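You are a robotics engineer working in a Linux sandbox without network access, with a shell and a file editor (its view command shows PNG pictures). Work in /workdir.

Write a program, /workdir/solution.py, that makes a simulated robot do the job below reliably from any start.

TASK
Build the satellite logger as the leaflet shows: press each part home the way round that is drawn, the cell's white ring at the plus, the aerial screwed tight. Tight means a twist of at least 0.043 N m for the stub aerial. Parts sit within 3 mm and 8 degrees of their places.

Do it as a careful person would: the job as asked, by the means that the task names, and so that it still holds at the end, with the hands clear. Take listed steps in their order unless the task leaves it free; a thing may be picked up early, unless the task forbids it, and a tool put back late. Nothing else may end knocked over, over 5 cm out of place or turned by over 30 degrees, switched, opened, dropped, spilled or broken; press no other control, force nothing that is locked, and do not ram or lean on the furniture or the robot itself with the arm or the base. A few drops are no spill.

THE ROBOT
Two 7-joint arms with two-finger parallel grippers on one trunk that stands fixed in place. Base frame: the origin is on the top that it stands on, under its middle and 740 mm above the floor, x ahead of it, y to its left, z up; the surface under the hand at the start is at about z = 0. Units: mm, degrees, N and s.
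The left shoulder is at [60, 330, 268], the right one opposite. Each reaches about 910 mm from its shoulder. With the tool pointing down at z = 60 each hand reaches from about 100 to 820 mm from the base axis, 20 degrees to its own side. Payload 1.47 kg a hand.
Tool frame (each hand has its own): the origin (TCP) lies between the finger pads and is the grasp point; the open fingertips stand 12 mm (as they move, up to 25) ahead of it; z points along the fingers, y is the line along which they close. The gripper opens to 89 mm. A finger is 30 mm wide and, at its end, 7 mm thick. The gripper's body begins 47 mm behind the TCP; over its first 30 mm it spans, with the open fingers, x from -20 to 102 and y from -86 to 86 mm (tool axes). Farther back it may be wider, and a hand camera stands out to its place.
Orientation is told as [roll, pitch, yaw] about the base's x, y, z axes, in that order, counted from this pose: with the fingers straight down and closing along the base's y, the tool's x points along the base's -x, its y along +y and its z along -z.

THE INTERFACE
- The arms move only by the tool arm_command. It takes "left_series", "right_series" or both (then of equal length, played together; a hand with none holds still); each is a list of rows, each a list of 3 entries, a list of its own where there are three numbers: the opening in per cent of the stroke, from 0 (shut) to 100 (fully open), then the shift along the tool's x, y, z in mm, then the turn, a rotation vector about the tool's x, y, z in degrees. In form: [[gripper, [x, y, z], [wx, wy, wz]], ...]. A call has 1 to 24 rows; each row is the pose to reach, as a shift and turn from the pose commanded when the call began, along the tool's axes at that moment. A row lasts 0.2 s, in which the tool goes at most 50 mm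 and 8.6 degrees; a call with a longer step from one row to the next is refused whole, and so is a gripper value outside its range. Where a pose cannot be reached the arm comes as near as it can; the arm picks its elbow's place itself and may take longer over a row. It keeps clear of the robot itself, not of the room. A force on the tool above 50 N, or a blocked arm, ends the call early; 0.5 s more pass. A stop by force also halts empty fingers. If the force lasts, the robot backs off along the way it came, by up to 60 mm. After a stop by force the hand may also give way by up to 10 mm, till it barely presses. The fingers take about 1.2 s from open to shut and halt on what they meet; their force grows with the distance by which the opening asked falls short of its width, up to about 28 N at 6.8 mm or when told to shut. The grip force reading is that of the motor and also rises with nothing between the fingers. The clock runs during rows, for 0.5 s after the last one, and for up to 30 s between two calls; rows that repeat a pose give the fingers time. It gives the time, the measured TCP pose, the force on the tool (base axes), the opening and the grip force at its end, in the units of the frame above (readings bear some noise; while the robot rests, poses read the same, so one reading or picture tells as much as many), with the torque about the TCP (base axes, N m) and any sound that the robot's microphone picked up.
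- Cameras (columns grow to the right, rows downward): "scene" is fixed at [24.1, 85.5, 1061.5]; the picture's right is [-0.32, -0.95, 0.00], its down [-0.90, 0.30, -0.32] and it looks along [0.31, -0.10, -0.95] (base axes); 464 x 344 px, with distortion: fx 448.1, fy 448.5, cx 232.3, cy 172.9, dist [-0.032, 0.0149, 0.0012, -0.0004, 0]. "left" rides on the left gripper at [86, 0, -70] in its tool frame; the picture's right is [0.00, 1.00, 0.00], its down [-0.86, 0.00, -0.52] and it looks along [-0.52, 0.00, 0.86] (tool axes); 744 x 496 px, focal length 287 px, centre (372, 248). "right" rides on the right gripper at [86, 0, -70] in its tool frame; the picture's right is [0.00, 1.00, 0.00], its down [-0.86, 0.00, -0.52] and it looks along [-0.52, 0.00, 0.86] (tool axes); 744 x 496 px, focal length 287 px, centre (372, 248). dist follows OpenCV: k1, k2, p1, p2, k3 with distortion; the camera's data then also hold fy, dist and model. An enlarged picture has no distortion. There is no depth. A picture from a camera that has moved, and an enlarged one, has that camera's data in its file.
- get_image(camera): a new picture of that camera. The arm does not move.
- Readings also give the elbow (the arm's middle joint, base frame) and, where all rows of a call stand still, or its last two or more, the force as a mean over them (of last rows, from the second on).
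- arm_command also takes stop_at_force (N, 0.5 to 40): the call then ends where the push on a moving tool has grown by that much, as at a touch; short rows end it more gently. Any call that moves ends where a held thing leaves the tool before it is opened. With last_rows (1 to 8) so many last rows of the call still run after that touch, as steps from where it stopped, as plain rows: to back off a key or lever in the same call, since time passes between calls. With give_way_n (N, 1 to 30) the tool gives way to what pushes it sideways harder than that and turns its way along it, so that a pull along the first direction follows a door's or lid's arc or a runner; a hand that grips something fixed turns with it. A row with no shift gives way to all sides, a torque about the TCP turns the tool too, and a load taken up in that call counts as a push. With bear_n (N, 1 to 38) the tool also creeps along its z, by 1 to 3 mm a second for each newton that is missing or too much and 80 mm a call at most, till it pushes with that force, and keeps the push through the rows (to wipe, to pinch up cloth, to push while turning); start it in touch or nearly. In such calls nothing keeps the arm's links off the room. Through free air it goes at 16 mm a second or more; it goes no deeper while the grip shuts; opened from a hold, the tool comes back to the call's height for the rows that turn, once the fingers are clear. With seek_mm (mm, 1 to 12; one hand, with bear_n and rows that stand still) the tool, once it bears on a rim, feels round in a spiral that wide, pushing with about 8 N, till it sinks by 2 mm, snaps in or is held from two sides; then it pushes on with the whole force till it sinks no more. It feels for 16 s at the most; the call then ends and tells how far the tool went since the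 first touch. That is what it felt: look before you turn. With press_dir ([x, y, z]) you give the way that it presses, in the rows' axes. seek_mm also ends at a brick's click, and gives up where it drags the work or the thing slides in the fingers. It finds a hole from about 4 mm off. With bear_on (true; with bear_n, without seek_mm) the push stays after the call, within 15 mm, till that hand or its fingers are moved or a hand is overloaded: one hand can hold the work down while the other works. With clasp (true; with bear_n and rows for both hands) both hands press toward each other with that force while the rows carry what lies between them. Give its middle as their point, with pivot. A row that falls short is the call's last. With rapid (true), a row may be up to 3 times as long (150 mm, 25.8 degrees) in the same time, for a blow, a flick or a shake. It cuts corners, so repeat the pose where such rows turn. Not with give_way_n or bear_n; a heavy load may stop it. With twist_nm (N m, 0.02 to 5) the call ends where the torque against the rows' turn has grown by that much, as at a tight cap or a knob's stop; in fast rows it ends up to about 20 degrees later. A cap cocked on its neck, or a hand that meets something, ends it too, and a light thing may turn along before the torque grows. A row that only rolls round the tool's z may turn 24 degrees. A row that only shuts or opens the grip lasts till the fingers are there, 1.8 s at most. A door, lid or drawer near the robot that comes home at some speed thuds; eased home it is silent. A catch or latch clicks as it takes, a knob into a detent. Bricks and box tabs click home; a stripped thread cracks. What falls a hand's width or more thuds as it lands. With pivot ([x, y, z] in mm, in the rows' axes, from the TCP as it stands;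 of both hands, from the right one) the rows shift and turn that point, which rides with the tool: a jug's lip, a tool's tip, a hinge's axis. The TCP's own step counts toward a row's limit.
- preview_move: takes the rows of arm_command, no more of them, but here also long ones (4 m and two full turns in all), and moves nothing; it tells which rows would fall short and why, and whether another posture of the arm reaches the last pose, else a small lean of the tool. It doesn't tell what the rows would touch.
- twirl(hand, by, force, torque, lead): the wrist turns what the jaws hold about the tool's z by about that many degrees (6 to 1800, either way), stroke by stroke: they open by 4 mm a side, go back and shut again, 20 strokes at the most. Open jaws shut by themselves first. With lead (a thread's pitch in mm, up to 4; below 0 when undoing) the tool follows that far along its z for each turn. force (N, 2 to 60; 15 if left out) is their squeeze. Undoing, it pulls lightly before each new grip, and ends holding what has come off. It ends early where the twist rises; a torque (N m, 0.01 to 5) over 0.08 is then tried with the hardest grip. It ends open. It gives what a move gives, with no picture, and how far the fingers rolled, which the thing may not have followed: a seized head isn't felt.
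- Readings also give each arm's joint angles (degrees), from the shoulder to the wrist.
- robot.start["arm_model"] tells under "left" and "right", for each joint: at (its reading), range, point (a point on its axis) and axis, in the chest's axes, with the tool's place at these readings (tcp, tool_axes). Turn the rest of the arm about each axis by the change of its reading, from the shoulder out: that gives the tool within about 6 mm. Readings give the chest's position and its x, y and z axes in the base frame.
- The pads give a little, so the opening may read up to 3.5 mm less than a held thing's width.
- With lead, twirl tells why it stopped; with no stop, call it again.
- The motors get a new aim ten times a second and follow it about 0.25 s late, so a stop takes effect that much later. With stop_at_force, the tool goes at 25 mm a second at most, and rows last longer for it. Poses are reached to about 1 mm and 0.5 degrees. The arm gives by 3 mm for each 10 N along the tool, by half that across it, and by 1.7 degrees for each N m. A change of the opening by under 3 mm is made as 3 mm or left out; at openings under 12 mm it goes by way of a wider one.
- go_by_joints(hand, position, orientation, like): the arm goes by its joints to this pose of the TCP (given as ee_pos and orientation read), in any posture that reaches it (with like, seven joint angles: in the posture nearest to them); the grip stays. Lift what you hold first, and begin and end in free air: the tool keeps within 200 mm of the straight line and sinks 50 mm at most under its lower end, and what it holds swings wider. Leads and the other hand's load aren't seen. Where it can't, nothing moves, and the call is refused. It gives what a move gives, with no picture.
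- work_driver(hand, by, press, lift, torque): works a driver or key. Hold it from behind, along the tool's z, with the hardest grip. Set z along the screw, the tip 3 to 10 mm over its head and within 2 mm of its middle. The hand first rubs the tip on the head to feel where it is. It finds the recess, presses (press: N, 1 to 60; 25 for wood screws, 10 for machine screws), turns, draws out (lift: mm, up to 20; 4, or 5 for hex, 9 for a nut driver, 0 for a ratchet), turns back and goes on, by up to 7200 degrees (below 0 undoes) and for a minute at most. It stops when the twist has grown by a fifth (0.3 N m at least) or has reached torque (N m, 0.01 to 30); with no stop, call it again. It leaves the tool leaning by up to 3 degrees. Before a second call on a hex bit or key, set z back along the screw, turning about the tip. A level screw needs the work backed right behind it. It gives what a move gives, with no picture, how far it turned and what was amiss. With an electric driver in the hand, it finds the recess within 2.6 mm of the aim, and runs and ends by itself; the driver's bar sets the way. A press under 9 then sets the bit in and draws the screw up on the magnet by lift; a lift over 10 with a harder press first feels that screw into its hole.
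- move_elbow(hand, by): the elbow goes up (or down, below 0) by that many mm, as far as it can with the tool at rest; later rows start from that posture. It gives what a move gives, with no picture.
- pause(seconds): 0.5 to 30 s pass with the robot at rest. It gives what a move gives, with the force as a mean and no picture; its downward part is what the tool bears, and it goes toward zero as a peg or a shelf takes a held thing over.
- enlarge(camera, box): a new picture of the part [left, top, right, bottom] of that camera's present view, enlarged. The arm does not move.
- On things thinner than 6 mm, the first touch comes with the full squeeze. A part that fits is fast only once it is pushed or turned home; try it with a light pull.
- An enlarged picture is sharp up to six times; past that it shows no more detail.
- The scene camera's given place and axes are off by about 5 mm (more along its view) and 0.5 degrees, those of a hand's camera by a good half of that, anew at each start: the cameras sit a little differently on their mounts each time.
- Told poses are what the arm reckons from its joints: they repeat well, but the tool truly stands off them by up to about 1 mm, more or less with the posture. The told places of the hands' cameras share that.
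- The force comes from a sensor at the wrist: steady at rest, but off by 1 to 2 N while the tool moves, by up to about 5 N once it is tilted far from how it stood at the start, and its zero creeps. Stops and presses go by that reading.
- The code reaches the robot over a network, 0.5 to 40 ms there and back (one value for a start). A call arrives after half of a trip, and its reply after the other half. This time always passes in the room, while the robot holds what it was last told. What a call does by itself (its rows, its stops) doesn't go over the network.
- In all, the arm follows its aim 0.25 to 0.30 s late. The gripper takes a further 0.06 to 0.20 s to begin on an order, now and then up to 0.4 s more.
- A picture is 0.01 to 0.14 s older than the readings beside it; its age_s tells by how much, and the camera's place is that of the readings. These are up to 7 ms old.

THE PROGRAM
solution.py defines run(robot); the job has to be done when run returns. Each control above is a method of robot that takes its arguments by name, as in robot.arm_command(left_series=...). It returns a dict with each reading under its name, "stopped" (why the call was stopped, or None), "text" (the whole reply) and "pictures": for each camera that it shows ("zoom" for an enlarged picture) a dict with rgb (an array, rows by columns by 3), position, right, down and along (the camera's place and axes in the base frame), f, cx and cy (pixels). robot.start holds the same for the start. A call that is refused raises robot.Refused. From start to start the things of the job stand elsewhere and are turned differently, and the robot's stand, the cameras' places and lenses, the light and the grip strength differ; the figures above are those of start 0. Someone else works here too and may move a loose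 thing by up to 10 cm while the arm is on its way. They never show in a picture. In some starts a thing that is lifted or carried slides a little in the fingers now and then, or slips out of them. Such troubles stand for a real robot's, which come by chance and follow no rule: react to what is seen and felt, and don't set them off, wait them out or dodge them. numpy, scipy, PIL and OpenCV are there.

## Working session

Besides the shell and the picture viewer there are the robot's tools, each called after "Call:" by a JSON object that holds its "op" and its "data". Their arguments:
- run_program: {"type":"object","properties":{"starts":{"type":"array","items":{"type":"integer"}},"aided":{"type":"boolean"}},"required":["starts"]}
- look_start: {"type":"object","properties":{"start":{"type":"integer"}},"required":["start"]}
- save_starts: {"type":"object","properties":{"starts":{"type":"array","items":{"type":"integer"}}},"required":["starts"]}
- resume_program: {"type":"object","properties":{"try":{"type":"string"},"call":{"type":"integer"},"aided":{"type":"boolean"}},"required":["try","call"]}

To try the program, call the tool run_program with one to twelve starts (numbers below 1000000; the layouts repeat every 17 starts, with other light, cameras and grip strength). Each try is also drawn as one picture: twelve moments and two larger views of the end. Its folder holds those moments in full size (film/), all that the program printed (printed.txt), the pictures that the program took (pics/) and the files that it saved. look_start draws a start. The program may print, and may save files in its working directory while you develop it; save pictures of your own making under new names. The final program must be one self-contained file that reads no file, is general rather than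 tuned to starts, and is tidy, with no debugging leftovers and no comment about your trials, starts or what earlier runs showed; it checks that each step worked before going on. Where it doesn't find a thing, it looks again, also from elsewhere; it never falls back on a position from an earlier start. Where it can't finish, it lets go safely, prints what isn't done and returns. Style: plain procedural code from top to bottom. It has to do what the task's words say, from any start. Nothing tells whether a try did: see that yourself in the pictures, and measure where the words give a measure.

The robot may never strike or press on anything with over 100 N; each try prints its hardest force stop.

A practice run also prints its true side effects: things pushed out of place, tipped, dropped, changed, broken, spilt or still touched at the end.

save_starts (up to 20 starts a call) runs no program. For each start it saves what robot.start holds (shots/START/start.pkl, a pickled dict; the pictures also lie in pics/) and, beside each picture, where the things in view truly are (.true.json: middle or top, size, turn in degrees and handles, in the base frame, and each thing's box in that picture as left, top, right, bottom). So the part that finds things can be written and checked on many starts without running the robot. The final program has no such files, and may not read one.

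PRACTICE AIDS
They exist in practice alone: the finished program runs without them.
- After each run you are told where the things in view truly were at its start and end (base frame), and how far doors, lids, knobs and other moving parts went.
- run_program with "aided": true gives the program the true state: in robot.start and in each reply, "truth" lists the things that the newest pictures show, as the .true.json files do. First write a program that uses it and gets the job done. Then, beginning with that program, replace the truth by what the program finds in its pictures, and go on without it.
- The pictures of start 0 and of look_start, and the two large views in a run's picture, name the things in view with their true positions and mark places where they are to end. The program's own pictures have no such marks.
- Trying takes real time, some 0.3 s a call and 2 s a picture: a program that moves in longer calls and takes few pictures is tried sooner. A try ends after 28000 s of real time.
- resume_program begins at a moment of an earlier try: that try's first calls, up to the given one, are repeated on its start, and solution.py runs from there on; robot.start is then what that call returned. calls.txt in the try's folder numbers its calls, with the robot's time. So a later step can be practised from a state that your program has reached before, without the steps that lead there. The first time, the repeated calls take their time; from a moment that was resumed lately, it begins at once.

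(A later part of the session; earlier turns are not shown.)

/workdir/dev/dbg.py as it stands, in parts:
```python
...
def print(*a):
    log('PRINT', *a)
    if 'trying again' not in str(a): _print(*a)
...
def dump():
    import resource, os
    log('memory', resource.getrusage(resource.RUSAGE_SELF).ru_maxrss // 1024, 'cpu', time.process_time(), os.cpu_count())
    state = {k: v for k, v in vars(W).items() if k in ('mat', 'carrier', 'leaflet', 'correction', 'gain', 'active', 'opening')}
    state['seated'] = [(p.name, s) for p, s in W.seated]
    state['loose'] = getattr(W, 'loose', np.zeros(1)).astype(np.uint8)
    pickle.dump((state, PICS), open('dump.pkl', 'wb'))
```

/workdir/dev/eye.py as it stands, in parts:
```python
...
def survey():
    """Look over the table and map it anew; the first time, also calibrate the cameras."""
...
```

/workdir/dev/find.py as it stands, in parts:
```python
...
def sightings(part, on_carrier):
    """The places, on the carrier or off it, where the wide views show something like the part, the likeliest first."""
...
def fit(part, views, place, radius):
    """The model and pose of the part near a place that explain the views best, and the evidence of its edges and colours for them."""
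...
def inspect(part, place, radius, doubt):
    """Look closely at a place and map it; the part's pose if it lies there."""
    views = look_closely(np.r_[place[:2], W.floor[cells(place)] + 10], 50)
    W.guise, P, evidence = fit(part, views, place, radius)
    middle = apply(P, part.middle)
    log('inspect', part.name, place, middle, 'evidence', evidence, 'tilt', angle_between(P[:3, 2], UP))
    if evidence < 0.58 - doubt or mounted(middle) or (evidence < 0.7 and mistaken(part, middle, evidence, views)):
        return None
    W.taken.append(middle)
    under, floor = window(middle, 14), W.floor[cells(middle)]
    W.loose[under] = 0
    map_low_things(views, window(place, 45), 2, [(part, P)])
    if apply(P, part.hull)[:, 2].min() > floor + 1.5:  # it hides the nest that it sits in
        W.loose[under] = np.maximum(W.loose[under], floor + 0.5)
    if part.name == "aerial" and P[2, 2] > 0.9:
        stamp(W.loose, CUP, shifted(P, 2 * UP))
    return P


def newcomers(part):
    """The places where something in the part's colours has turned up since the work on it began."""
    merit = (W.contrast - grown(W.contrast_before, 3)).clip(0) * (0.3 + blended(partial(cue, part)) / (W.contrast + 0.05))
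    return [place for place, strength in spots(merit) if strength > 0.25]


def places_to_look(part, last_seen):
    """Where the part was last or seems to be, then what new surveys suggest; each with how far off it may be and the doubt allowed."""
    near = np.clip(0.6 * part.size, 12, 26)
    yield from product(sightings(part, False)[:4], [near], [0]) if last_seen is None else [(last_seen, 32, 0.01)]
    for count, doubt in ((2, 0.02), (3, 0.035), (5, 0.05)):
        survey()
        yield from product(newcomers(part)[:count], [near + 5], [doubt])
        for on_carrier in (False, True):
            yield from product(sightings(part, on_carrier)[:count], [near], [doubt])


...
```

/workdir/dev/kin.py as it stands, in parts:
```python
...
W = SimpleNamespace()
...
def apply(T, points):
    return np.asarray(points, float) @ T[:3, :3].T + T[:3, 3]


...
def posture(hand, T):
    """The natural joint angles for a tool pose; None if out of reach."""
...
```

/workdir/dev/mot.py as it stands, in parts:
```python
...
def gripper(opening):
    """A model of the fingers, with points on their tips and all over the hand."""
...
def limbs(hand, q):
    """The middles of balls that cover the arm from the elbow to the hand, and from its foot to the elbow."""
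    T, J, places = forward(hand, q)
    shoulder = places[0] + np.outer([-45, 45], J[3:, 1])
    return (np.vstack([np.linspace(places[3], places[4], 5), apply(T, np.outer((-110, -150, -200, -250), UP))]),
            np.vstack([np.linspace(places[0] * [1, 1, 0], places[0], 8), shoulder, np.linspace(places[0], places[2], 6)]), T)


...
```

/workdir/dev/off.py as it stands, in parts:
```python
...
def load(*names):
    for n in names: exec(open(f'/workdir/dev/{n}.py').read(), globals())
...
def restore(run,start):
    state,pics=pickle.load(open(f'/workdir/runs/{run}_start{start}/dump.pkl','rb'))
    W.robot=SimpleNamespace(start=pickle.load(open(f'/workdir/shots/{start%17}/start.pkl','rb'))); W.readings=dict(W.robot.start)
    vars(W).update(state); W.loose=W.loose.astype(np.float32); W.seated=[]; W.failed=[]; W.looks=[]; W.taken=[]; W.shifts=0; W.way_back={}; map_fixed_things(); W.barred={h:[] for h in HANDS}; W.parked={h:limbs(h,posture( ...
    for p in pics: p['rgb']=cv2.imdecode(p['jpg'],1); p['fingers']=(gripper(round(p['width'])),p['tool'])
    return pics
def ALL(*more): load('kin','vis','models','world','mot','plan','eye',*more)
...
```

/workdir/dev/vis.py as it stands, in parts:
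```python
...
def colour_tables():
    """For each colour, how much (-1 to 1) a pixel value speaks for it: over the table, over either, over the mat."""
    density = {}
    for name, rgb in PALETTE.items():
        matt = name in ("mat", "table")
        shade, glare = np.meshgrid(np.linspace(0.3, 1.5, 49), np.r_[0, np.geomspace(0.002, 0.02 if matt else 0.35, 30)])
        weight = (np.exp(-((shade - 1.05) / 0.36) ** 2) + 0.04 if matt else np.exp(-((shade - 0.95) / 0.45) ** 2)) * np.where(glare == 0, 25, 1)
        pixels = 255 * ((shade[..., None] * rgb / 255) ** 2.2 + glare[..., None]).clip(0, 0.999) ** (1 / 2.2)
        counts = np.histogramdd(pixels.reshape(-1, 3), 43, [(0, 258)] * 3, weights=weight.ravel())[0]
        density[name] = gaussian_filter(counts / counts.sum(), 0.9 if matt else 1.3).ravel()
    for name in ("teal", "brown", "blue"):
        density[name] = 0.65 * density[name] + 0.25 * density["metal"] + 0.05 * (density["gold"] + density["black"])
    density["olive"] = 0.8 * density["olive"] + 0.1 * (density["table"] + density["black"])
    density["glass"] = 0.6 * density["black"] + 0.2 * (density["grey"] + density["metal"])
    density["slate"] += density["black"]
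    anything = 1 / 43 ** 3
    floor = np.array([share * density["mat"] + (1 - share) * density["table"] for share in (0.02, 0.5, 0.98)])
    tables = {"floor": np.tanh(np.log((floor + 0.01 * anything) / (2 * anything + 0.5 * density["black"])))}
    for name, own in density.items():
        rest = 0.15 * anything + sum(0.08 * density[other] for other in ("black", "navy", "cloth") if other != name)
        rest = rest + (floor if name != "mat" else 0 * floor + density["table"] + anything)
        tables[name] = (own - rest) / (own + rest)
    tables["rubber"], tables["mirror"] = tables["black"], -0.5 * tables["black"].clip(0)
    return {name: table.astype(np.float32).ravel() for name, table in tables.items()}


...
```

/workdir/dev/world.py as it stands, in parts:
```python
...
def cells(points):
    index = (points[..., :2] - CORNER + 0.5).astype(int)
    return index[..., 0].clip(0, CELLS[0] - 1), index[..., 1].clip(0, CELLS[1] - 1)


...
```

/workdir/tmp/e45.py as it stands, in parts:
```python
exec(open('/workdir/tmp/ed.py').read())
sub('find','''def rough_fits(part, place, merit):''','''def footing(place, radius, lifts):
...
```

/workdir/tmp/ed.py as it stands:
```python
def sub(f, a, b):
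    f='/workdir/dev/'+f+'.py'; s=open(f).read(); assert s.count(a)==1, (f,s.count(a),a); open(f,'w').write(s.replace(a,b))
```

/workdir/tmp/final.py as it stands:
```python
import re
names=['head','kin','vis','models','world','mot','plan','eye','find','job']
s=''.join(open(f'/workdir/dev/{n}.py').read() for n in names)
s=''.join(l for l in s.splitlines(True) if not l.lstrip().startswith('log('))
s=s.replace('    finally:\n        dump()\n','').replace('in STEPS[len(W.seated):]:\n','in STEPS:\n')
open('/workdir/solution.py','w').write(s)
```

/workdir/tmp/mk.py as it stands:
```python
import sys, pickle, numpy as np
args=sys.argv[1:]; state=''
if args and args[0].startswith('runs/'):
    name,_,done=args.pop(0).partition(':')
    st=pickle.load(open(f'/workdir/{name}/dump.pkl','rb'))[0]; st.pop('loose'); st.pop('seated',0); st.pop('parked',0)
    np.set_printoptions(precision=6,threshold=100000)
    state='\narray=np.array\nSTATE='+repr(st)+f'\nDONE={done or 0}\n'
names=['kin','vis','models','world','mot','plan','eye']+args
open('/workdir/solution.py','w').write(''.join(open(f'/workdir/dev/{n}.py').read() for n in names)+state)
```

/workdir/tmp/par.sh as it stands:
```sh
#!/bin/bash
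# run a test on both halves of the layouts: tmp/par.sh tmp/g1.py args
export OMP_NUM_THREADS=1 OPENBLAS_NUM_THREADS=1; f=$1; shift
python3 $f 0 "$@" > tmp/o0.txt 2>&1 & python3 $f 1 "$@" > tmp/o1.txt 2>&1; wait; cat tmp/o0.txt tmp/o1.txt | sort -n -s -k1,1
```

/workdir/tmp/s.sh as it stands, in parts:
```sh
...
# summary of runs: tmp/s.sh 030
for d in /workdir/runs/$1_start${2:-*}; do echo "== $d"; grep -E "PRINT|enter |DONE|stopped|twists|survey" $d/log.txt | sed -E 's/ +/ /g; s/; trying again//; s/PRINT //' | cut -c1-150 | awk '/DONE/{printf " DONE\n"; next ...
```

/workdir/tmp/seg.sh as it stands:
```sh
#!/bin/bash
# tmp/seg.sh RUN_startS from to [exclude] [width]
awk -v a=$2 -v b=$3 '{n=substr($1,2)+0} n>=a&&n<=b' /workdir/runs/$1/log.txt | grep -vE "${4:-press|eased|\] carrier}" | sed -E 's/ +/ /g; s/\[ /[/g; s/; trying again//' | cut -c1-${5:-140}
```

View /workdir/tmp/v.png

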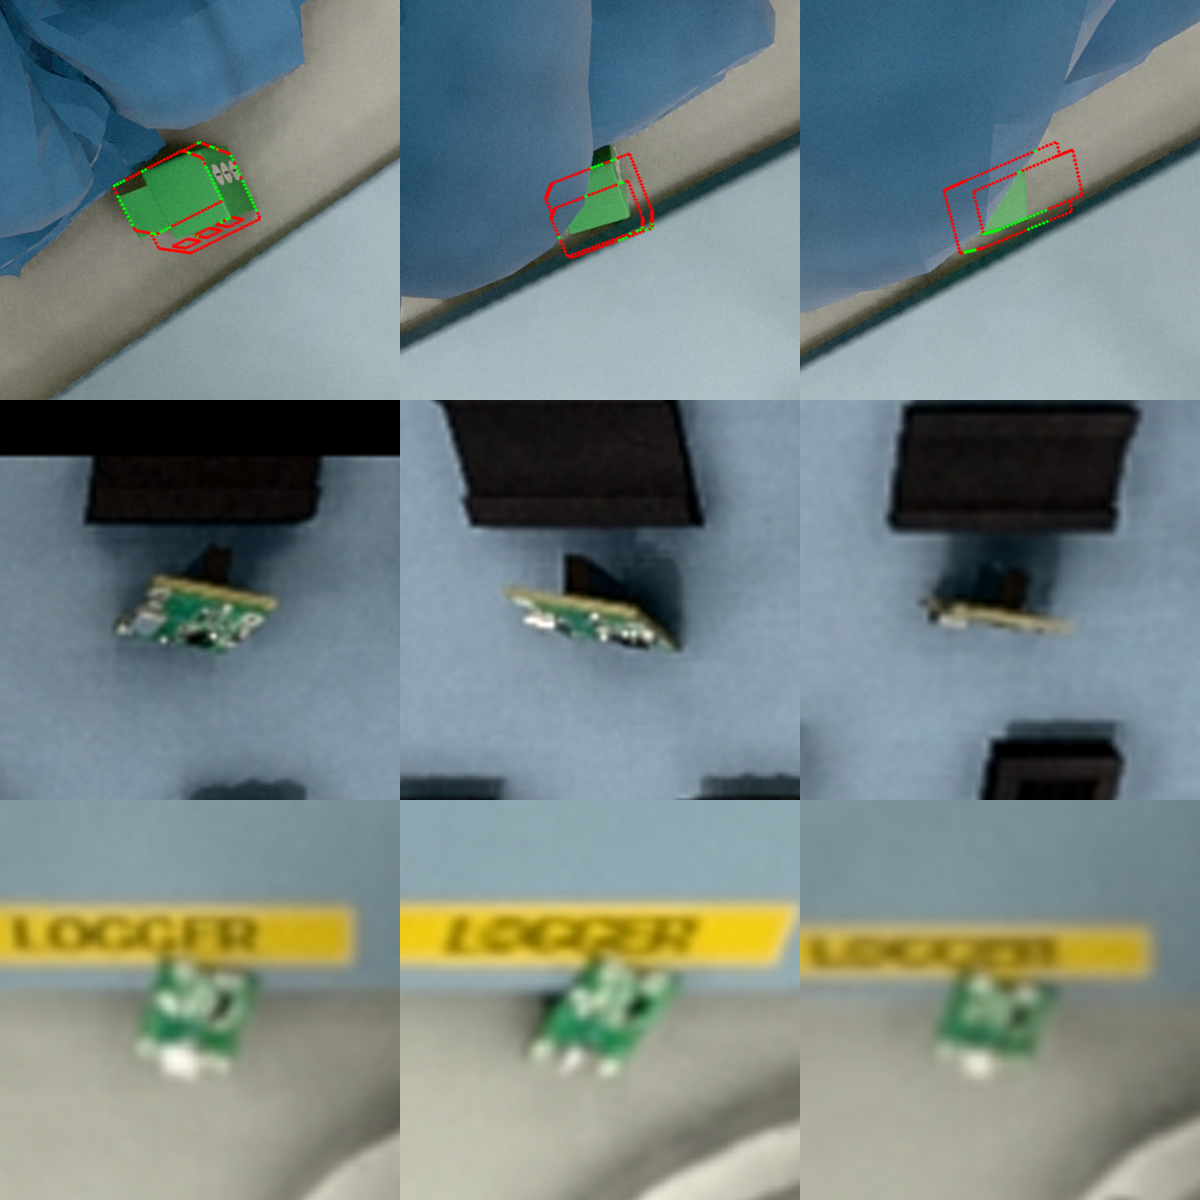

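```bash
cd /workdir; cat > tmp/e46.py <<'E'
exec(open('/workdir/tmp/ed.py').read())
sub('vis','''    for name in ("teal", "brown", "blue"):
        density[name] = 0.65 * density[name] + 0.25 * density["metal"] + 0.05 * (density["gold"] + density["black"])
''','''    for name, pads in (("teal", "metal"), ("brown", "gold"), ("blue", "gold")):
        density[name] = 0.65 * density[name] + 0.25 * density["metal"] + 0.05 * (density[pads] + density["black"])
''')
sub('find','''    W.guise, P, evidence = fit(part, views, place, radius)
''','''    fits = [fit(part, views, place, radius)]
    if fits[0][2] < 0.7:
        fits.append(fit(part, views, place, radius + 13))
    W.guise, P, evidence = max(fits, key=lambda result: result[2])
''')
sub('find','''def places_to_look(part, last_seen):''','''def fresh_first(places):
    """Ranked places, with those that have been looked at before moved back."""
    ranks = [rank + 3.5 * sum(np.linalg.norm((place - earlier)[:2]) < 15 for earlier, _ in W.looks) for rank, place in enumerate(places)]
    return [places[index] for index in np.argsort(ranks)]


def places_to_look(part, last_seen):''')
sub('find','''    for count, doubt in ((2, 0.02), (3, 0.035), (5, 0.05)):
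        survey()
        yield from product(newcomers(part)[:count], [near + 5], [doubt])
        for on_carrier in (False, True):
            yield from product(sightings(part, on_carrier)[:count], [near], [doubt])''','''    for count, doubt in ((2, 0.02), (3, 0.035), (4, 0.05)):
        survey()
        yield from product(fresh_first(newcomers(part))[:count], [near + 5], [doubt])
        yield from product(fresh_first(sightings(part, False))[:2 * count - 1], [near], [doubt])
        yield from product(fresh_first(sightings(part, True))[:count], [near], [doubt])''')
E
python3 tmp/e46.py; time tmp/par.sh tmp/g1.py rf controller charger
```

```text
0 
1 
2 contT rank[(0, 7)], charT 0.66
3 
4 
5 
6 
7 contT rank[(0, 8)]
8 charT rank[(1, 1)]
9 
10 char rank[(3, 16)]
11 
12 
13 
14 
15 
16 
real	3m33.712s
user	6m35.169s
sys	0m2.435s
```

```bash
cd /workdir; python3 tmp/mk.py find dbg job; python3 -c "import ast;ast.parse(open('solution.py').read())"; rm -f log.txt
```

```text
(no output)
```

Call:
{"op": "run_program", "data": {"starts": [97,98,99,100,101,110], "aided": true}}

```text
start 97: the program ran to its end; ended at 1851 s after 1140 calls; force stops 0; side effects: none; picture: runs/044_start97/film.png
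truly, at the start (base frame, mm): carrier board middle [308.0, 82.0, 29.0], turned -90.0 degrees; logger controller middle [49.0, 148.0, 6.0], turned 33.0 degrees; logger display middle [253.0, 327.0, 18.0], turned -90.0 degrees; satellite receiver middle [223.0, 441.0, 16.0], turned 87.0 degrees; motion sensor middle [333.0, 257.0, 18.0], turned -90.0 degrees; memory module middle [389.0, 443.0, 14.0], turned 55.0 degrees; radio module middle [115.0, 105.0, 7.0], turned 63.0 degrees; charging module middle [384.0, -272.0, 14.0], turned 129.0 degrees; menu encoder middle [273.0, -145.0, 16.0], turned -107.0 degrees; screw terminal middle [411.0, -114.0, 15.0], turned 44.0 degrees; screw terminal middle [320.0, -298.0, 15.0], turned 122.0 degrees; menu knob middle [103.0, -39.0, 8.0], turned -122.0 degrees; stub aerial middle [323.0, -233.0, 36.0], turned -90.0 degrees; logger cell middle [410.0, -172.0, 17.0], turned -147.0 degrees; leaflet middle [607.0, 33.0, 133.0], turned -91.0 degrees; logger work board middle [338.0, 82.0, 9.0], turned -90.0 degrees
truly, at the end (base frame, mm): carrier board middle [308.0, 82.0, 29.0], turned -90.0 degrees; logger controller middle [335.0, 164.0, 40.0], turned -90.0 degrees; logger display middle [270.0, 104.0, 39.0], turned -90.0 degrees; satellite receiver middle [332.0, 112.0, 42.0], turned -90.0 degrees; motion sensor middle [322.0, 62.0, 39.0], turned -90.0 degrees; memory module middle [266.0, 164.0, 40.0], turned -90.0 degrees; radio module middle [316.0, 16.0, 40.0], turned -90.0 degrees; charging module middle [264.0, 0.0, 40.0], turned -90.0 degrees; menu encoder middle [268.0, 50.0, 49.0], turned -90.0 degrees; screw terminal middle [374.0, 194.0, 44.0], turned -90.0 degrees; screw terminal middle [374.0, 148.0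, 44.0], turned -90.0 degrees; menu knob middle [268.0, 50.0, 62.0], turned -77.0 degrees; stub aerial middle [330.0, -22.0, 66.0], turned -60.0 degrees; logger cell middle [368.0, 40.0, 45.0], turned -90.0 degrees; logger work board middle [338.0, 82.0, 9.0], turned -90.0 degrees; leaflet middle [609.0, 33.0, 133.0], turned -91.0 degrees

start 98: the program ran to its end; ended at 2020 s after 1311 calls; force stops 0; side effects: none; picture: runs/044_start98/film.png
truly, at the start (base frame, mm): carrier board middle [258.0, -18.0, 29.0], turned -90.0 degrees; logger controller middle [70.0, 239.0, 6.0], turned 94.0 degrees; logger display middle [203.0, 227.0, 18.0], turned -90.0 degrees; satellite receiver middle [333.0, 266.0, 16.0], turned 134.0 degrees; motion sensor middle [283.0, 157.0, 18.0], turned -90.0 degrees; memory module middle [123.0, 38.0, 6.0], turned -31.0 degrees; radio module middle [76.0, 110.0, 7.0], turned -178.0 degrees; charging module middle [249.0, -373.0, 14.0], turned -161.0 degrees; menu encoder middle [296.0, -369.0, 16.0], turned 134.0 degrees; screw terminal middle [384.0, -47.0, 15.0], turned 171.0 degrees; screw terminal middle [366.0, -343.0, 15.0], turned -117.0 degrees; menu knob middle [390.0, -294.0, 16.0], turned -105.0 degrees; stub aerial middle [273.0, -333.0, 36.0], turned -90.0 degrees; logger cell middle [344.0, -243.0, 21.0], turned -90.0 degrees; leaflet middle [549.0, -87.0, 133.0], turned -92.0 degrees; logger work board middle [288.0, -18.0, 9.0], turned -90.0 degrees
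truly, at the end (base frame, mm): carrier board middle [254.0, -15.0, 29.0], turned -92.0 degrees; logger controller middle [283.0, 66.0, 40.0], turned -92.0 degrees; logger display middle [217.0, 8.0, 39.0], turned -91.0 degrees; satellite receiver middle [279.0, 15.0, 43.0], turned -92.0 degrees; motion sensor middle [268.0, -35.0, 39.0], turned -92.0 degrees; memory module middle [215.0, 68.0, 40.0], turned -92.0 degrees; radio module middle [260.0, -81.0, 40.0], turned -92.0 degrees; charging module middle [208.0, -96.0, 40.0], turned -92.0 degrees; menu encoder middle [213.0, -46.0, 49.0], turned -91.0 degrees; screw terminal middle [322.0, 49.0, 44.0], turned -92.0 degrees; screw terminal middle [323.0, 95.0, 44.0], turned -92.0 degrees; menu knob middle [213.0, -46.0, 62.0], turned 13.0 degrees; stub aerial middle [273.0, -120.0, 66.0], turned -35.0 degrees; logger cell middle [313.0, -59.0, 44.0], turned -92.0 degrees; logger work board middle [288.0, -18.0, 9.0], turned -90.0 degrees; leaflet middle [558.0, -86.0, 133.0], turned -91.0 degrees

start 99: the program ran to its end; ended at 1612 s after 1029 calls; force stops 0; side effects: none; picture: runs/044_start99/film.png
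truly, at the start (base frame, mm): carrier board middle [308.0, -168.0, 29.0], turned -90.0 degrees; logger controller middle [97.0, -112.0, 6.0], turned 111.0 degrees; logger display middle [253.0, 77.0, 18.0], turned -90.0 degrees; satellite receiver middle [168.0, -87.0, 8.0], turned -178.0 degrees; motion sensor middle [333.0, 7.0, 18.0], turned -90.0 degrees; memory module middle [281.0, 192.0, 14.0], turned 163.0 degrees; radio module middle [126.0, 175.0, 7.0], turned -143.0 degrees; charging module middle [216.0, -450.0, 14.0], turned -79.0 degrees; menu encoder middle [203.0, -333.0, 15.0], turned 176.0 degrees; screw terminal middle [505.0, -217.0, 9.0], turned -90.0 degrees; screw terminal middle [369.0, -525.0, 15.0], turned -79.0 degrees; menu knob middle [224.0, -528.0, 16.0], turned -32.0 degrees; stub aerial middle [323.0, -483.0, 36.0], turned -90.0 degrees; logger cell middle [444.0, -425.0, 17.0], turned -136.0 degrees; leaflet middle [608.0, -168.0, 133.0], turned -90.0 degrees; logger work board middle [338.0, -168.0, 9.0], turned -90.0 degrees
truly, at the end (base frame, mm): carrier board middle [308.0, -168.0, 29.0], turned -90.0 degrees; logger controller middle [335.0, -86.0, 40.0], turned -90.0 degrees; logger display middle [270.0, -146.0, 39.0], turned -90.0 degrees; satellite receiver middle [332.0, -138.0, 42.0], turned -90.0 degrees; motion sensor middle [322.0, -188.0, 39.0], turned -90.0 degrees; memory module middle [266.0, -86.0, 40.0], turned -90.0 degrees; radio module middle [316.0, -234.0, 40.0], turned -90.0 degrees; charging module middle [264.0, -250.0, 40.0], turned -90.0 degrees; menu encoder middle [268.0, -200.0, 49.0], turned -90.0 degrees; screw terminal middle [374.0, -102.0, 44.0], turned -90.0 degrees; screw terminal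 middle [374.0, -56.0, 44.0], turned -90.0 degrees; menu knob middle [268.0, -199.0, 62.0], turned -93.0 degrees; stub aerial middle [330.0, -272.0, 66.0], turned 31.0 degrees; logger cell middle [368.0, -210.0, 44.0], turned -90.0 degrees; logger work board middle [338.0, -168.0, 9.0], turned -90.0 degrees; leaflet middle [627.0, -166.0, 133.0], turned -87.0 degrees

start 100: the program ran to its end; ended at 1864 s after 1138 calls; force stops 0; side effects: none; picture: runs/044_start100/film.png
truly, at the start (base frame, mm): carrier board middle [308.0, 32.0, 29.0], turned -90.0 degrees; logger controller middle [387.0, 280.0, 14.0], turned -140.0 degrees; logger display middle [253.0, 277.0, 18.0], turned -90.0 degrees; satellite receiver middle [178.0, 98.0, 8.0], turned -132.0 degrees; motion sensor middle [333.0, 207.0, 18.0], turned -90.0 degrees; memory module middle [113.0, 90.0, 6.0], turned 48.0 degrees; radio module middle [212.0, 399.0, 15.0], turned 53.0 degrees; menu encoder middle [436.0, -203.0, 16.0], turned -128.0 degrees; screw terminal middle [348.0, -147.0, 15.0], turned -90.0 degrees; screw terminal middle [399.0, -337.0, 15.0], turned -117.0 degrees; stub aerial middle [323.0, -283.0, 36.0], turned -90.0 degrees; logger cell middle [394.0, -193.0, 21.0], turned -90.0 degrees; leaflet middle [623.0, 133.0, 133.0], turned -90.0 degrees; logger work board middle [338.0, 32.0, 9.0], turned -90.0 degrees; blue work t-shirt middle [351.0, -477.0, 44.0], its own corners (two of the hem, then the upper outer ends) [[343.0, -383.0, 3.0], [370.0, -488.0, 2.0], [222.0, -396.0, 12.0], [410.0, -408.0, 1.0]], the middle of its top edge [319.0, -587.0, 5.0], 12% lying open
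truly, at the end (base frame, mm): carrier board middle [308.0, 32.0, 29.0], turned -90.0 degrees; logger controller middle [335.0, 114.0, 40.0], turned -91.0 degrees; logger display middle [270.0, 54.0, 40.0], turned -90.0 degrees; satellite receiver middle [332.0, 62.0, 42.0], turned -90.0 degrees; motion sensor middle [322.0, 12.0, 39.0], turned -90.0 degrees; memory module middle [266.0, 114.0, 40.0], turned -90.0 degrees; radio module middle [316.0, -34.0, 40.0], turned -90.0 degrees; charging module middle [264.0, -50.0, 40.0], turned -90.0 degrees; menu encoder middle [268.0, 0.0, 49.0], turned -89.0 degrees; screw terminal middle [374.0, 98.0, 44.0], turned -90.0 degrees; screw terminal middle [374.0, 144.0, 44.0], turned -90.0 degrees; menu knob middle [268.0, 0.0, 62.0], turned 135.0 degrees; stub aerial middle [330.0, -72.0, 66.0], turned -150.0 degrees; logger cell middle [368.0, -10.0, 44.0], turned -90.0 degrees; logger work board middle [338.0, 32.0, 9.0], turned -90.0 degrees; leaflet middle [623.0, 133.0, 133.0], turned -90.0 degrees

start 101: the program ran to its end; ended at 1890 s after 1209 calls; force stops 0; side effects: none; picture: runs/044_start101/film.png
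truly, at the start (base frame, mm): carrier board middle [349.0, 72.0, 29.0], turned -2.0 degrees; logger controller middle [190.0, 323.0, 6.0], turned 5.0 degrees; logger display middle [253.0, 277.0, 18.0], turned -90.0 degrees; satellite receiver middle [281.0, 332.0, 16.0], turned -172.0 degrees; motion sensor middle [333.0, 207.0, 18.0], turned -90.0 degrees; memory module middle [148.0, 207.0, 6.0], turned 30.0 degrees; radio module middle [333.0, 347.0, 19.0], turned -90.0 degrees; charging module middle [282.0, -335.0, 14.0], turned -15.0 degrees; menu encoder middle [262.0, -94.0, 16.0], turned 160.0 degrees; screw terminal middle [344.0, -39.0, 15.0], turned 78.0 degrees; screw terminal middle [174.0, -161.0, 9.0], turned 81.0 degrees; menu knob middle [202.0, -284.0, 16.0], turned 1.0 degrees; stub aerial middle [323.0, -283.0, 36.0], turned -90.0 degrees; logger cell middle [366.0, -252.0, 17.0], turned 119.0 degrees; leaflet middle [609.0, 61.0, 133.0], turned -89.0 degrees; logger work board middle [338.0, 32.0, 9.0], turned -90.0 degrees
truly, at the end (base frame, mm): carrier board middle [349.0, 72.0, 29.0], turned -3.0 degrees; logger controller middle [268.0, 102.0, 40.0], turned -3.0 degrees; logger display middle [326.0, 35.0, 39.0], turned -3.0 degrees; satellite receiver middle [320.0, 97.0, 42.0], turned -3.0 degrees; motion sensor middle [370.0, 85.0, 39.0], turned -3.0 degrees; memory module middle [265.0, 34.0, 40.0], turned -3.0 degrees; radio module middle [415.0, 77.0, 40.0], turned -2.0 degrees; charging module middle [429.0, 25.0, 40.0], turned -2.0 degrees; menu encoder middle [379.0, 31.0, 49.0], turned -2.0 degrees; screw terminal middle [240.0, 143.0, 44.0], turned -3.0 degrees; screw terminal middle [286.0, 141.0, 44.0], turned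 -3.0 degrees; menu knob middle [379.0, 31.0, 62.0], turned -144.0 degrees; stub aerial middle [454.0, 89.0, 66.0], turned -123.0 degrees; logger cell middle [394.0, 130.0, 44.0], turned -2.0 degrees; leaflet middle [609.0, 61.0, 133.0], turned -89.0 degrees; logger work board middle [338.0, 32.0, 9.0], turned -90.0 degrees

start 110: the program ran to its end; ended at 1790 s after 1127 calls; force stops 0; side effects: none; picture: runs/044_start110/film.png
truly, at the start (base frame, mm): carrier board middle [258.0, 82.0, 29.0], turned -90.0 degrees; logger controller middle [73.0, 153.0, 6.0], turned 173.0 degrees; logger display middle [203.0, 327.0, 18.0], turned -90.0 degrees; satellite receiver middle [238.0, 386.0, 16.0], turned 178.0 degrees; motion sensor middle [283.0, 257.0, 18.0], turned -90.0 degrees; memory module middle [96.0, 440.0, 6.0], turned 70.0 degrees; radio module middle [303.0, 439.0, 15.0], turned 5.0 degrees; charging module middle [143.0, -257.0, 6.0], turned -105.0 degrees; menu encoder middle [254.0, -148.0, 16.0], turned 17.0 degrees; screw terminal middle [399.0, 119.0, 15.0], turned 107.0 degrees; screw terminal middle [261.0, -268.0, 15.0], turned 105.0 degrees; menu knob middle [157.0, -116.0, 16.0], turned -153.0 degrees; stub aerial middle [273.0, -233.0, 36.0], turned -90.0 degrees; logger cell middle [334.0, -191.0, 19.0], turned -109.0 degrees; leaflet middle [542.0, 99.0, 133.0], turned -90.0 degrees; logger work board middle [288.0, 82.0, 9.0], turned -90.0 degrees
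truly, at the end (base frame, mm): carrier board middle [258.0, 82.0, 29.0], turned -90.0 degrees; logger controller middle [285.0, 164.0, 40.0], turned -90.0 degrees; logger display middle [220.0, 104.0, 39.0], turned -91.0 degrees; satellite receiver middle [282.0, 112.0, 43.0], turned -90.0 degrees; motion sensor middle [272.0, 62.0, 39.0], turned -90.0 degrees; memory module middle [216.0, 164.0, 40.0], turned -91.0 degrees; radio module middle [266.0, 16.0, 40.0], turned -90.0 degrees; charging module middle [214.0, 0.0, 41.0], turned -90.0 degrees; menu encoder middle [218.0, 50.0, 49.0], turned -90.0 degrees; screw terminal middle [324.0, 194.0, 44.0], turned -90.0 degrees; screw terminal middle [324.0, 148.0, 44.0], turned -90.0 degrees; menu knob middle [218.0, 50.0, 62.0], turned 97.0 degrees; stub aerial middle [280.0, -22.0, 66.0], turned -150.0 degrees; logger cell middle [318.0, 40.0, 44.0], turned -90.0 degrees; logger work board middle [288.0, 82.0, 9.0], turned -90.0 degrees; leaflet middle [551.0, 99.0, 133.0], turned -89.0 degrees
```

```bash
cd /workdir; python3 tmp/final.py; for s in 97 98 99 100 101 110; do echo "== $s"; grep -E "PRINT" runs/044_start$s/log.txt | sed -E 's/; trying again//; s/PRINT //' | cut -c1-100 | tr '\n' '|'; echo; done; cat > tmp/lf.py <<'E'
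import pickle,sys,numpy as np
for r in sys.argv[1:]:
    _,pics=pickle.load(open(f'/workdir/runs/{r}/dump.pkl','rb')); last={}
    for p in pics:
        for t in p['truth']:
            if t['name'] in ('leaflet','carrier board'):
                c=np.r_[t['centre'][:2],t['yaw']]; l=last.get(t['name'])
                if l is not None and np.abs(c-l[1]).max()>1.5: print(r,t['name'],'between',l[0],p['call'],l[1],c)
                last[t['name']]=(p['call'],c)
E
python3 tmp/lf.py 044_start97 044_start98 044_start99 044_start110 043_start91 043_start94; sed -n 60,64p runs/044_start99/calls.txt | cut -c1-300
```

```text
== 97
[491 802] controller: the fingers did not close on it|[593 972] radio: it no longer lies where it was|
== 98
[563 908] display: the arm did not get through|[869 1370] charger: the fingers did not close on it|[893 1406] charger: the fingers did not close on it|[914 1436] charger: the fingers did not close on it|
== 99

== 100
[142 275] terminal: it no longer lies where it was|[845 1350] charger: the fingers did not close on it|[869 1385] charger: the fingers did not close on it|[894 1422] charger: the fingers did not close on it|[919 1459] charger: the fingers did not close on it|
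== 101
[155 275] terminal: it no longer lies where it was|
== 110

044_start97 leaflet between 951 967 [607.  33. -91.] [609.  33. -91.]
044_start98 leaflet between 111 114 [549. -87. -92.] [552. -86. -91.]
044_start98 leaflet between 776 779 [552. -86. -91.] [556. -86. -91.]
044_start98 leaflet between 1087 1090 [556. -86. -91.] [558. -86. -91.]
044_start98 carrier board between 1230 1240 [256. -16. -91.] [254. -15. -92.]
044_start99 leaflet between 184 187 [ 608. -168.  -90.] [ 627. -166.  -87.]
044_start110 leaflet between 72 75 [542.  99. -90.] [544.  99. -90.]
044_start110 leaflet between 257 264 [544.  99. -90.] [551.  99. -89.]
043_start91 leaflet between 65 93 [599. -23. -90.] [602. -25. -90.]
043_start94 leaflet between 56 95 [601. -31. -91.] [603. -31. -90.]
60 129.4 s go_by_joints
61 132.7 s arm_command
62 132.7 s enlarge
63 134.1 s go_by_joints
64 136.7 s arm_command
```

```bash
cd /workdir; cat > tmp/lf2.py <<'E'
exec(open('dev/off.py').read()); ALL('find')
def log(*a): pass
for run,start,a,b in (('044',99,184,187),('044',98,111,114),('044',98,776,779),('044',98,1087,1090),('044',110,72,75),('044',110,257,264)):
    pics=restore(run,start); sel=[p for p in pics if a<=p['call']<=b]
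    t=[t for t in sel[0]['truth'] if t['name']=='leaflet'][0]
    print(start,'leaflet',W.leaflet[:3,3],t)
    for p in sel:
        T=p['tool']; h=p['hand']; q=posture(h,T); outer,_,_=limbs(h,q)
        pts=apply(T,gripper(round(p['width'])).points); k=(pts[:,2]-W.fixed[cells(pts)]).argmin()
        print('  ',p['call'],h,T[:3,3],'x',T[:3,0],'q',np.round(q),'room',np.round(pts[k,2]-W.fixed[cells(pts[k])]),pts[k],'\n       balls',np.round(outer[[0,4,5,8]]).tolist())
E
python3 tmp/lf2.py; tmp/seg.sh 044_start100 828 925 "press|eased|\] carrier|  ! " 150
```

```text
99 leaflet [ 509.61 -165.7     0.01] {'name': 'leaflet', 'centre': [608.0, -168.0, 133.0], 'size': [420.0, 193.0, 265.0], 'yaw': -90.0, 'tilt': 0, 'foot_top_z': [0.0, 265.0]}
   184 right [ 406.2 -249.9  139.7] x [ 0.87 -0.5   0.  ] q [ 13. -15.  -0. 148.   0.  46.  43.] room 95.0 [ 368.26 -287.42  126.88] 
       balls [[36.0, -335.0, 565.0], [331.0, -268.0, 386.0], [406.0, -250.0, 250.0], [405.0, -251.0, 390.0]]
   187 right [ 511.3 -219.3  140.2] x [ 0.87 -0.5   0.  ] q [ 14.   5.   0. 126.   0.  49.  44.] room 69.0 [ 610.61 -257.28  207.76] 
       balls [[137.0, -311.0, 555.0], [437.0, -238.0, 387.0], [511.0, -220.0, 250.0], [511.0, -220.0, 390.0]]
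98 leaflet [450.04 -77.42   0.01] {'name': 'leaflet', 'centre': [549.0, -87.0, 133.0], 'size': [420.0, 193.0, 265.0], 'yaw': -92.0, 'tilt': 0, 'foot_top_z': [0.0, 265.0]}
   111 right [ 317.7 -311.4  147.1] x [-0.5  -0.87  0.  ] q [  4. -38.   0. 164.  -0.  54. 124.] room 127.0 [ 365.   -320.75  134.55] 
       balls [[-81.0, -340.0, 530.0], [242.0, -317.0, 394.0], [318.0, -311.0, 257.0], [318.0, -311.0, 397.0]]
   114 right [ 424.8 -286.7  147.2] x [-0.5  -0.87  0.  ] q [  7. -13.   0. 145.  -0.  48. 127.] room 80.0 [ 519.96 -314.81  186.99] 
       balls [[45.0, -332.0, 565.0], [350.0, -295.0, 394.0], [425.0, -287.0, 257.0], [425.0, -286.0, 397.0]]
98 leaflet [450.04 -77.42   0.01] {'name': 'leaflet', 'centre': [552.0, -86.0, 133.0], 'size': [420.0, 193.0, 265.0], 'yaw': -91.0, 'tilt': 0, 'foot_top_z': [0.0, 265.0]}
   776 left [ 368.3 -197.4  148.3] x [-0. -1.  0.] q [ 60.  31.  -0.  87.  -0.  61. -30.] room 127.0 [ 418.13 -212.9   135.36] 
       balls [[159.0, 160.0, 491.0], [330.0, -132.0, 395.0], [368.0, -197.0, 258.0], [368.0, -197.0, 398.0]]
   779 left [ 448.4 -121.3  147.2] x [-0. -1.  0.] q [ 49.  28.  -0.  92.  -0.  59. -41.] room 51.0 [ 544.4  -148.44  183.2 ] 
       balls [[181.0, 190.0, 501.0], [399.0, -64.0, 394.0], [448.0, -121.0, 257.0], [448.0, -121.0, 397.0]]
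98 leaflet [450.04 -77.42   0.01] {'name': 'leaflet', 'centre': [556.0, -86.0, 133.0], 'size': [420.0, 193.0, 265.0], 'yaw': -91.0, 'tilt': 0, 'foot_top_z': [0.0, 265.0]}
   1087 left [ 369.3 -197.   148.2] x [-0. -1.  0.] q [ 60.  31.  -0.  87.  -0.  61. -30.] room 128.0 [ 419.63 -212.5   135.68] 
       balls [[160.0, 160.0, 491.0], [331.0, -131.0, 395.0], [369.0, -197.0, 258.0], [369.0, -197.0, 398.0]]
   1090 left [ 449.5 -120.7  147.5] x [-0. -1.  0.] q [ 49.  28.  -0.  92.  -0.  60. -41.] room 49.0 [ 546.   -147.84  183.5 ] 
       balls [[181.0, 190.0, 501.0], [400.0, -63.0, 394.0], [449.0, -121.0, 257.0], [449.0, -121.0, 397.0]]
110 leaflet [455.91 123.71   0.01] {'name': 'leaflet', 'centre': [542.0, 99.0, 133.0], 'size': [420.0, 193.0, 265.0], 'yaw': -90.0, 'tilt': 0, 'foot_top_z': [0.0, 265.0]}
   72 left [116.5  97.1 140.5] x [-0.  1.  0.] q [ 76. -43.   0. 168.  -0.  56. 167.] room 111.0 [172.51  89.11 134.06] 
       balls [[22.0, 488.0, 518.0], [98.0, 171.0, 387.0], [116.0, 97.0, 250.0], [116.0, 97.0, 390.0]]
   75 left [434.4  19.6 147.6] x [ 0.5   0.87 -0.  ] q [ 40.   9.   0. 120.   0.  51. 100.] room 75.0 [531.73  -4.98 183.22] 
       balls [[134.0, 269.0, 550.0], [377.0, 68.0, 395.0], [435.0, 20.0, 258.0], [435.0, 20.0, 398.0]]
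110 leaflet [455.91 123.71   0.01] {'name': 'leaflet', 'centre': [544.0, 99.0, 133.0], 'size': [420.0, 193.0, 265.0], 'yaw': -90.0, 'tilt': 0, 'foot_top_z': [0.0, 265.0]}
   257 right [276.2 -51.  147.6] x [0.87 0.5  0.01] q [ 52. -16.   0. 148.  -0.  48.  22.] room 104.0 [240.06 -19.11 134.99] 
       balls [[41.0, -355.0, 564.0], [229.0, -112.0, 394.0], [276.0, -51.0, 257.0], [275.0, -52.0, 397.0]]
   264 left [397.8 -98.7  58.9] x [ 0.8  -0.42 -0.42] q [48. 45. -0. 79.  9. 80. 17.] room 21.0 [409.08 -83.74  29.05] 
       balls [[224.0, 149.0, 439.0], [444.0, -93.0, 313.0], [440.0, -118.0, 159.0], [493.0, -144.0, 285.0]]
[833 1331] inspect charger [363.13 -247.51 16.71] [360.38 -247.57 16.36] evidence 0.79 tilt 1.52
[833 1331] plan charger right seat 1.7 lean 1.52 to tilt 0.0 [262.84 -51.13 42.1 ]
[838 1341] pre [-0.1 -0.3 -0.1 -0.3 0.3 -0.3] 0.71
[843 1347] at [-0.5 0.2 0.2 0.1 0.1 -0. ] p [359.6 -248.8 42. ] f [0.2 0.4 -0.5] tq [-0.08, 0.01, 0.0] w 28.8
[844 1348] shut p [360.5 -248.4 43.4] f [0.8 0.9 2.7] tq [-0.11, 0.06, 0.01] w 0.0 19.7
[845 1350] PRINT charger: the fingers did not close on it
[845 1350] trouble p [359.9 -249.1 42.1] f [0.4 0.6 -0.4] tq [-0.1, 0.03, 0.0] w 28.8
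[858 1367] inspect charger [360.38 -247.57 16.36] [361.5 -247.29 15.84] evidence 0.78 tilt 0.03
[858 1367] plan charger right seat 4.11 lean 0.03 to tilt 0.0 [262.84 -51.13 42.1 ]
[862 1376] pre [-0.5 -0.3 0.1 -0.5 -0.1 -0.1] 0.72
[867 1381] at [-1. 0. 1.3 0.3 0.1 -0.2] p [360.3 -248.3 40.6] f [0.5 0.4 -0.5] tq [-0.08, 0.05, 0.0] w 29.2
[868 1383] shut p [362.1 -247.5 43.5] f [1. 1.7 4.2] tq [-0.07, 0.03, 0.01] w 0.0 19.7
[869 1385] PRINT charger: the fingers did not close on it
[869 1385] trouble p [362.1 -247.5 43.5] f [0.2 0.7 -0.5] tq [-0.11, -0.01, 0.0] w 28.8
[882 1402] inspect charger [361.5 -247.29 15.84] [362.07 -246.83 17.3 ] evidence 0.72 tilt 0.99
[882 1402] plan charger right seat 5.76 lean 0.99 to tilt 0.0 [262.84 -51.13 42.1 ]
[886 1412] pre [-0.8 -0.9 -0.4 -0.3 0.1 -0.1] 0.74
[892 1418] at [0.1 0.5 0.3 0. 0. 0.4] p [362.8 -248.3 42.6] f [0.4 0.4 -0.4] tq [-0.08, 0.02, 0.01] w 28.8
[893 1420] shut p [363.4 -248.1 43.6] f [0.8 1.2 2.3] tq [-0.08, -0.06, 0.0] w 0.0 19.7
[894 1422] PRINT charger: the fingers did not close on it
[894 1422] trouble p [362.9 -248.5 42.3] f [0.6 0.4 -0.4] tq [-0.07, 0.05, 0.0] w 28.8
[907 1439] inspect charger [362.07 -246.83 17.3 ] [362.25 -245.74 15.99] evidence 0.74 tilt 0.59
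[907 1439] plan charger right seat 7.5 lean 0.59 to tilt 0.0 [262.84 -51.13 42.1 ]
[911 1450] pre [-0.9 -0. -0. -0.5 0.1 -0.2] 0.71
[917 1456] at [0.3 0.2 -0.7 -0.2 -0.4 0.2] p [362.4 -247.2 42.6] f [0.2 0.5 -0.3] tq [-0.08, 0.0, 0.0] w 28.8
[918 1458] shut p [363.1 -246.7 43.6] f [0.9 1.5 2.3] tq [-0.1, -0.02, 0.0] w 0.0 19.7
[919 1459] PRINT charger: the fingers did not close on it
[919 1459] trouble p [362. -246.8 42.5] f [0.5 0.6 -0.4] tq [-0.11, 0.05, 0.0] w 28.8
```

```bash
cd /workdir; cat > tmp/v3.py <<'E'
exec(open('dev/off.py').read()); ALL('find')
def log(*a): pass
ims=[]
pics=restore('044',100); sel=[p for p in pics if 826<p['call']<=838]
print([t for t in sel[0]['truth'] if 'charg' in t['name']]); ims+=[cv2.resize(p['rgb'],(560,373)) for p in (sel[0],sel[2],sel[3])]
pics=restore('044',98); sel=[p for p in pics if 850<p['call']<=866]
print([t for t in sel[0]['truth'] if 'charg' in t['name']]); ims+=[cv2.resize(p['rgb'],(560,373)) for p in (sel[0],sel[2],sel[-1])]
ims+=[cv2.resize(cv2.imread(f)[...,::-1],(560,373)) for f in ('start0/pics/000_scene.png','runs/044_start99/film/'+sorted(__import__('os').listdir('runs/044_start99/film'))[1],'runs/044_start99/film/'+sorted(__import__('os').listdir('runs/044_start99/film'))[-1])]
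cv2.imwrite('tmp/v.png',np.vstack([np.hstack(ims[i:i+3]) for i in range(0,9,3)])[...,::-1])
E
python3 tmp/v3.py; tmp/seg.sh 044_start98 850 945 "press|eased|\] carrier|  ! " 130; tmp/seg.sh 044_start100 926 945 "press|eased|\] carrier|  ! " 130
```

```text
[{'name': 'charging module', 'centre': [362.0, -248.0, 14.0], 'size': [20.0, 24.0, 13.0], 'yaw': 109.0, 'tilt': 0, 'foot_top_z': [8.0, 21.0]}]
[{'name': 'charging module', 'centre': [380.0, -201.0, 14.0], 'size': [20.0, 24.0, 13.0], 'yaw': 22.0, 'tilt': 40, 'foot_top_z': [2.0, 27.0]}]
[857 1353] inspect charger [374.12 -184.78 27.91] [380.57 -202.19 14.74] evidence 0.89 tilt 40.06
[857 1353] plan charger right seat 2.83 lean 40.06 to tilt 0.0 [213.75 -100.77 42.1 ]
[861 1362] pre [-0.6 -0.2 0.1 0.4 -0.1 0. ] 0.73
[867 1367] at [-0.6 -0. 0.4 0.1 0.2 -0.2] p [383.7 -211.9 39.7] f [0.6 0.3 -0.5] tq [0.05, 0.08, 0.03] w 28.9
[868 1369] shut p [384.2 -213.8 41.7] f [0.1 -2.8 5.6] tq [-0.1, 0.08, 0.05] w 0.0 19.7
[869 1370] PRINT charger: the fingers did not close on it
[869 1370] trouble p [384.1 -213.8 41.9] f [0.3 0.3 -0.6] tq [0.05, 0.05, 0.0] w 28.9
[882 1388] inspect charger [380.57 -202.19 14.74] [378.19 -201.17 14.58] evidence 0.84 tilt 39.85
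[882 1388] plan charger right seat 4.77 lean 39.85 to tilt 0.0 [213.75 -100.77 42.1 ]
[886 1398] pre [0.1 0.2 -0.1 -0.2 -0. -0. ] 0.82
[891 1403] at [-0.3 -0.6 0.1 0.1 -0.2 0.1] p [382.8 -210.5 39.5] f [0.2 0. -0.4] tq [0.05, 0.03, 0.0] w 28.9
[892 1404] shut p [384.6 -211.4 40.9] f [1.5 -1.3 4.5] tq [-0.04, 0.07, 0.04] w 0.0 19.7
[893 1406] PRINT charger: the fingers did not close on it
[893 1406] trouble p [384.4 -211.5 41. ] f [0.4 0.3 -0.4] tq [0.02, 0.07, 0.03] w 28.9
[905 1421] inspect charger [378.19 -201.17 14.58] [377.04 -199.15 14.89] evidence 0.87 tilt 39.95
[905 1421] plan charger right seat 6.42 lean 39.95 to tilt 0.0 [213.75 -100.77 42.1 ]
[909 1429] pre [0.4 0.1 0. -0.2 0.1 -0.1] 0.84
[912 1433] at [-0.3 -0.6 0.1 0. 0.1 -0.2] p [382.7 -208.1 39.8] f [-0.1 0.1 -0.3] tq [0.03, 0.01, -0.01] w 29.2
[913 1434] shut p [384.6 -208.8 41.3] f [0.7 -1.5 3.6] tq [-0.05, 0.0, 0.01] w 0.0 19.7
[914 1436] PRINT charger: the fingers did not close on it
[914 1436] trouble p [383.4 -208. 40.2] f [0.6 0.6 -0.4] tq [-0.01, 0.09, 0.06] w 28.9
[927 1454] inspect charger [377.04 -199.15 14.89] [374.92 -197.58 15.02] evidence 0.89 tilt 39.77
[927 1454] plan charger right turn 6.89 lean 15.23 to tilt 0.0 [376.07 -183.52 16.3 ]
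[932 1466] pre [-0.2 -0.4 0.2 -0.2 -0.2 -0. ] 0.85
[938 1471] at [0.2 0.9 0.2 0.3 -0.2 0.2] p [375.2 -200.2 41.8] f [0.2 0.9 -0.6] tq [-0.15, -0.02, -0.04] w 28.9
[939 1473] shut p [375.2 -200.3 41.8] f [0.3 0.7 -0.5] tq [-0.14, -0.03, -0.04] w 19.6 19.7
[933 1481] inspect charger [362.25 -245.74 15.99] [363. -246.13 16.34] evidence 0.76 tilt 1.32
[933 1481] plan charger right seat 8.25 lean 1.32 to tilt 0.0 [262.84 -51.13 42.1 ]
[938 1496] pre [0.3 -0.8 -0.1 0.1 0.8 0. ] 0.84
[943 1501] at [0.2 -0.6 -0.4 -0.1 -0.1 0.1] p [362.7 -246. 38.8] f [0.4 0.3 -0.4] tq [-0.06, 0.02, 0.0] w 33.6
[944 1503] shut p [362.7 -246. 38.8] f [0.7 0.3 0.1] tq [-0.05, 0.08, 0.0] w 24.4 24.3
```

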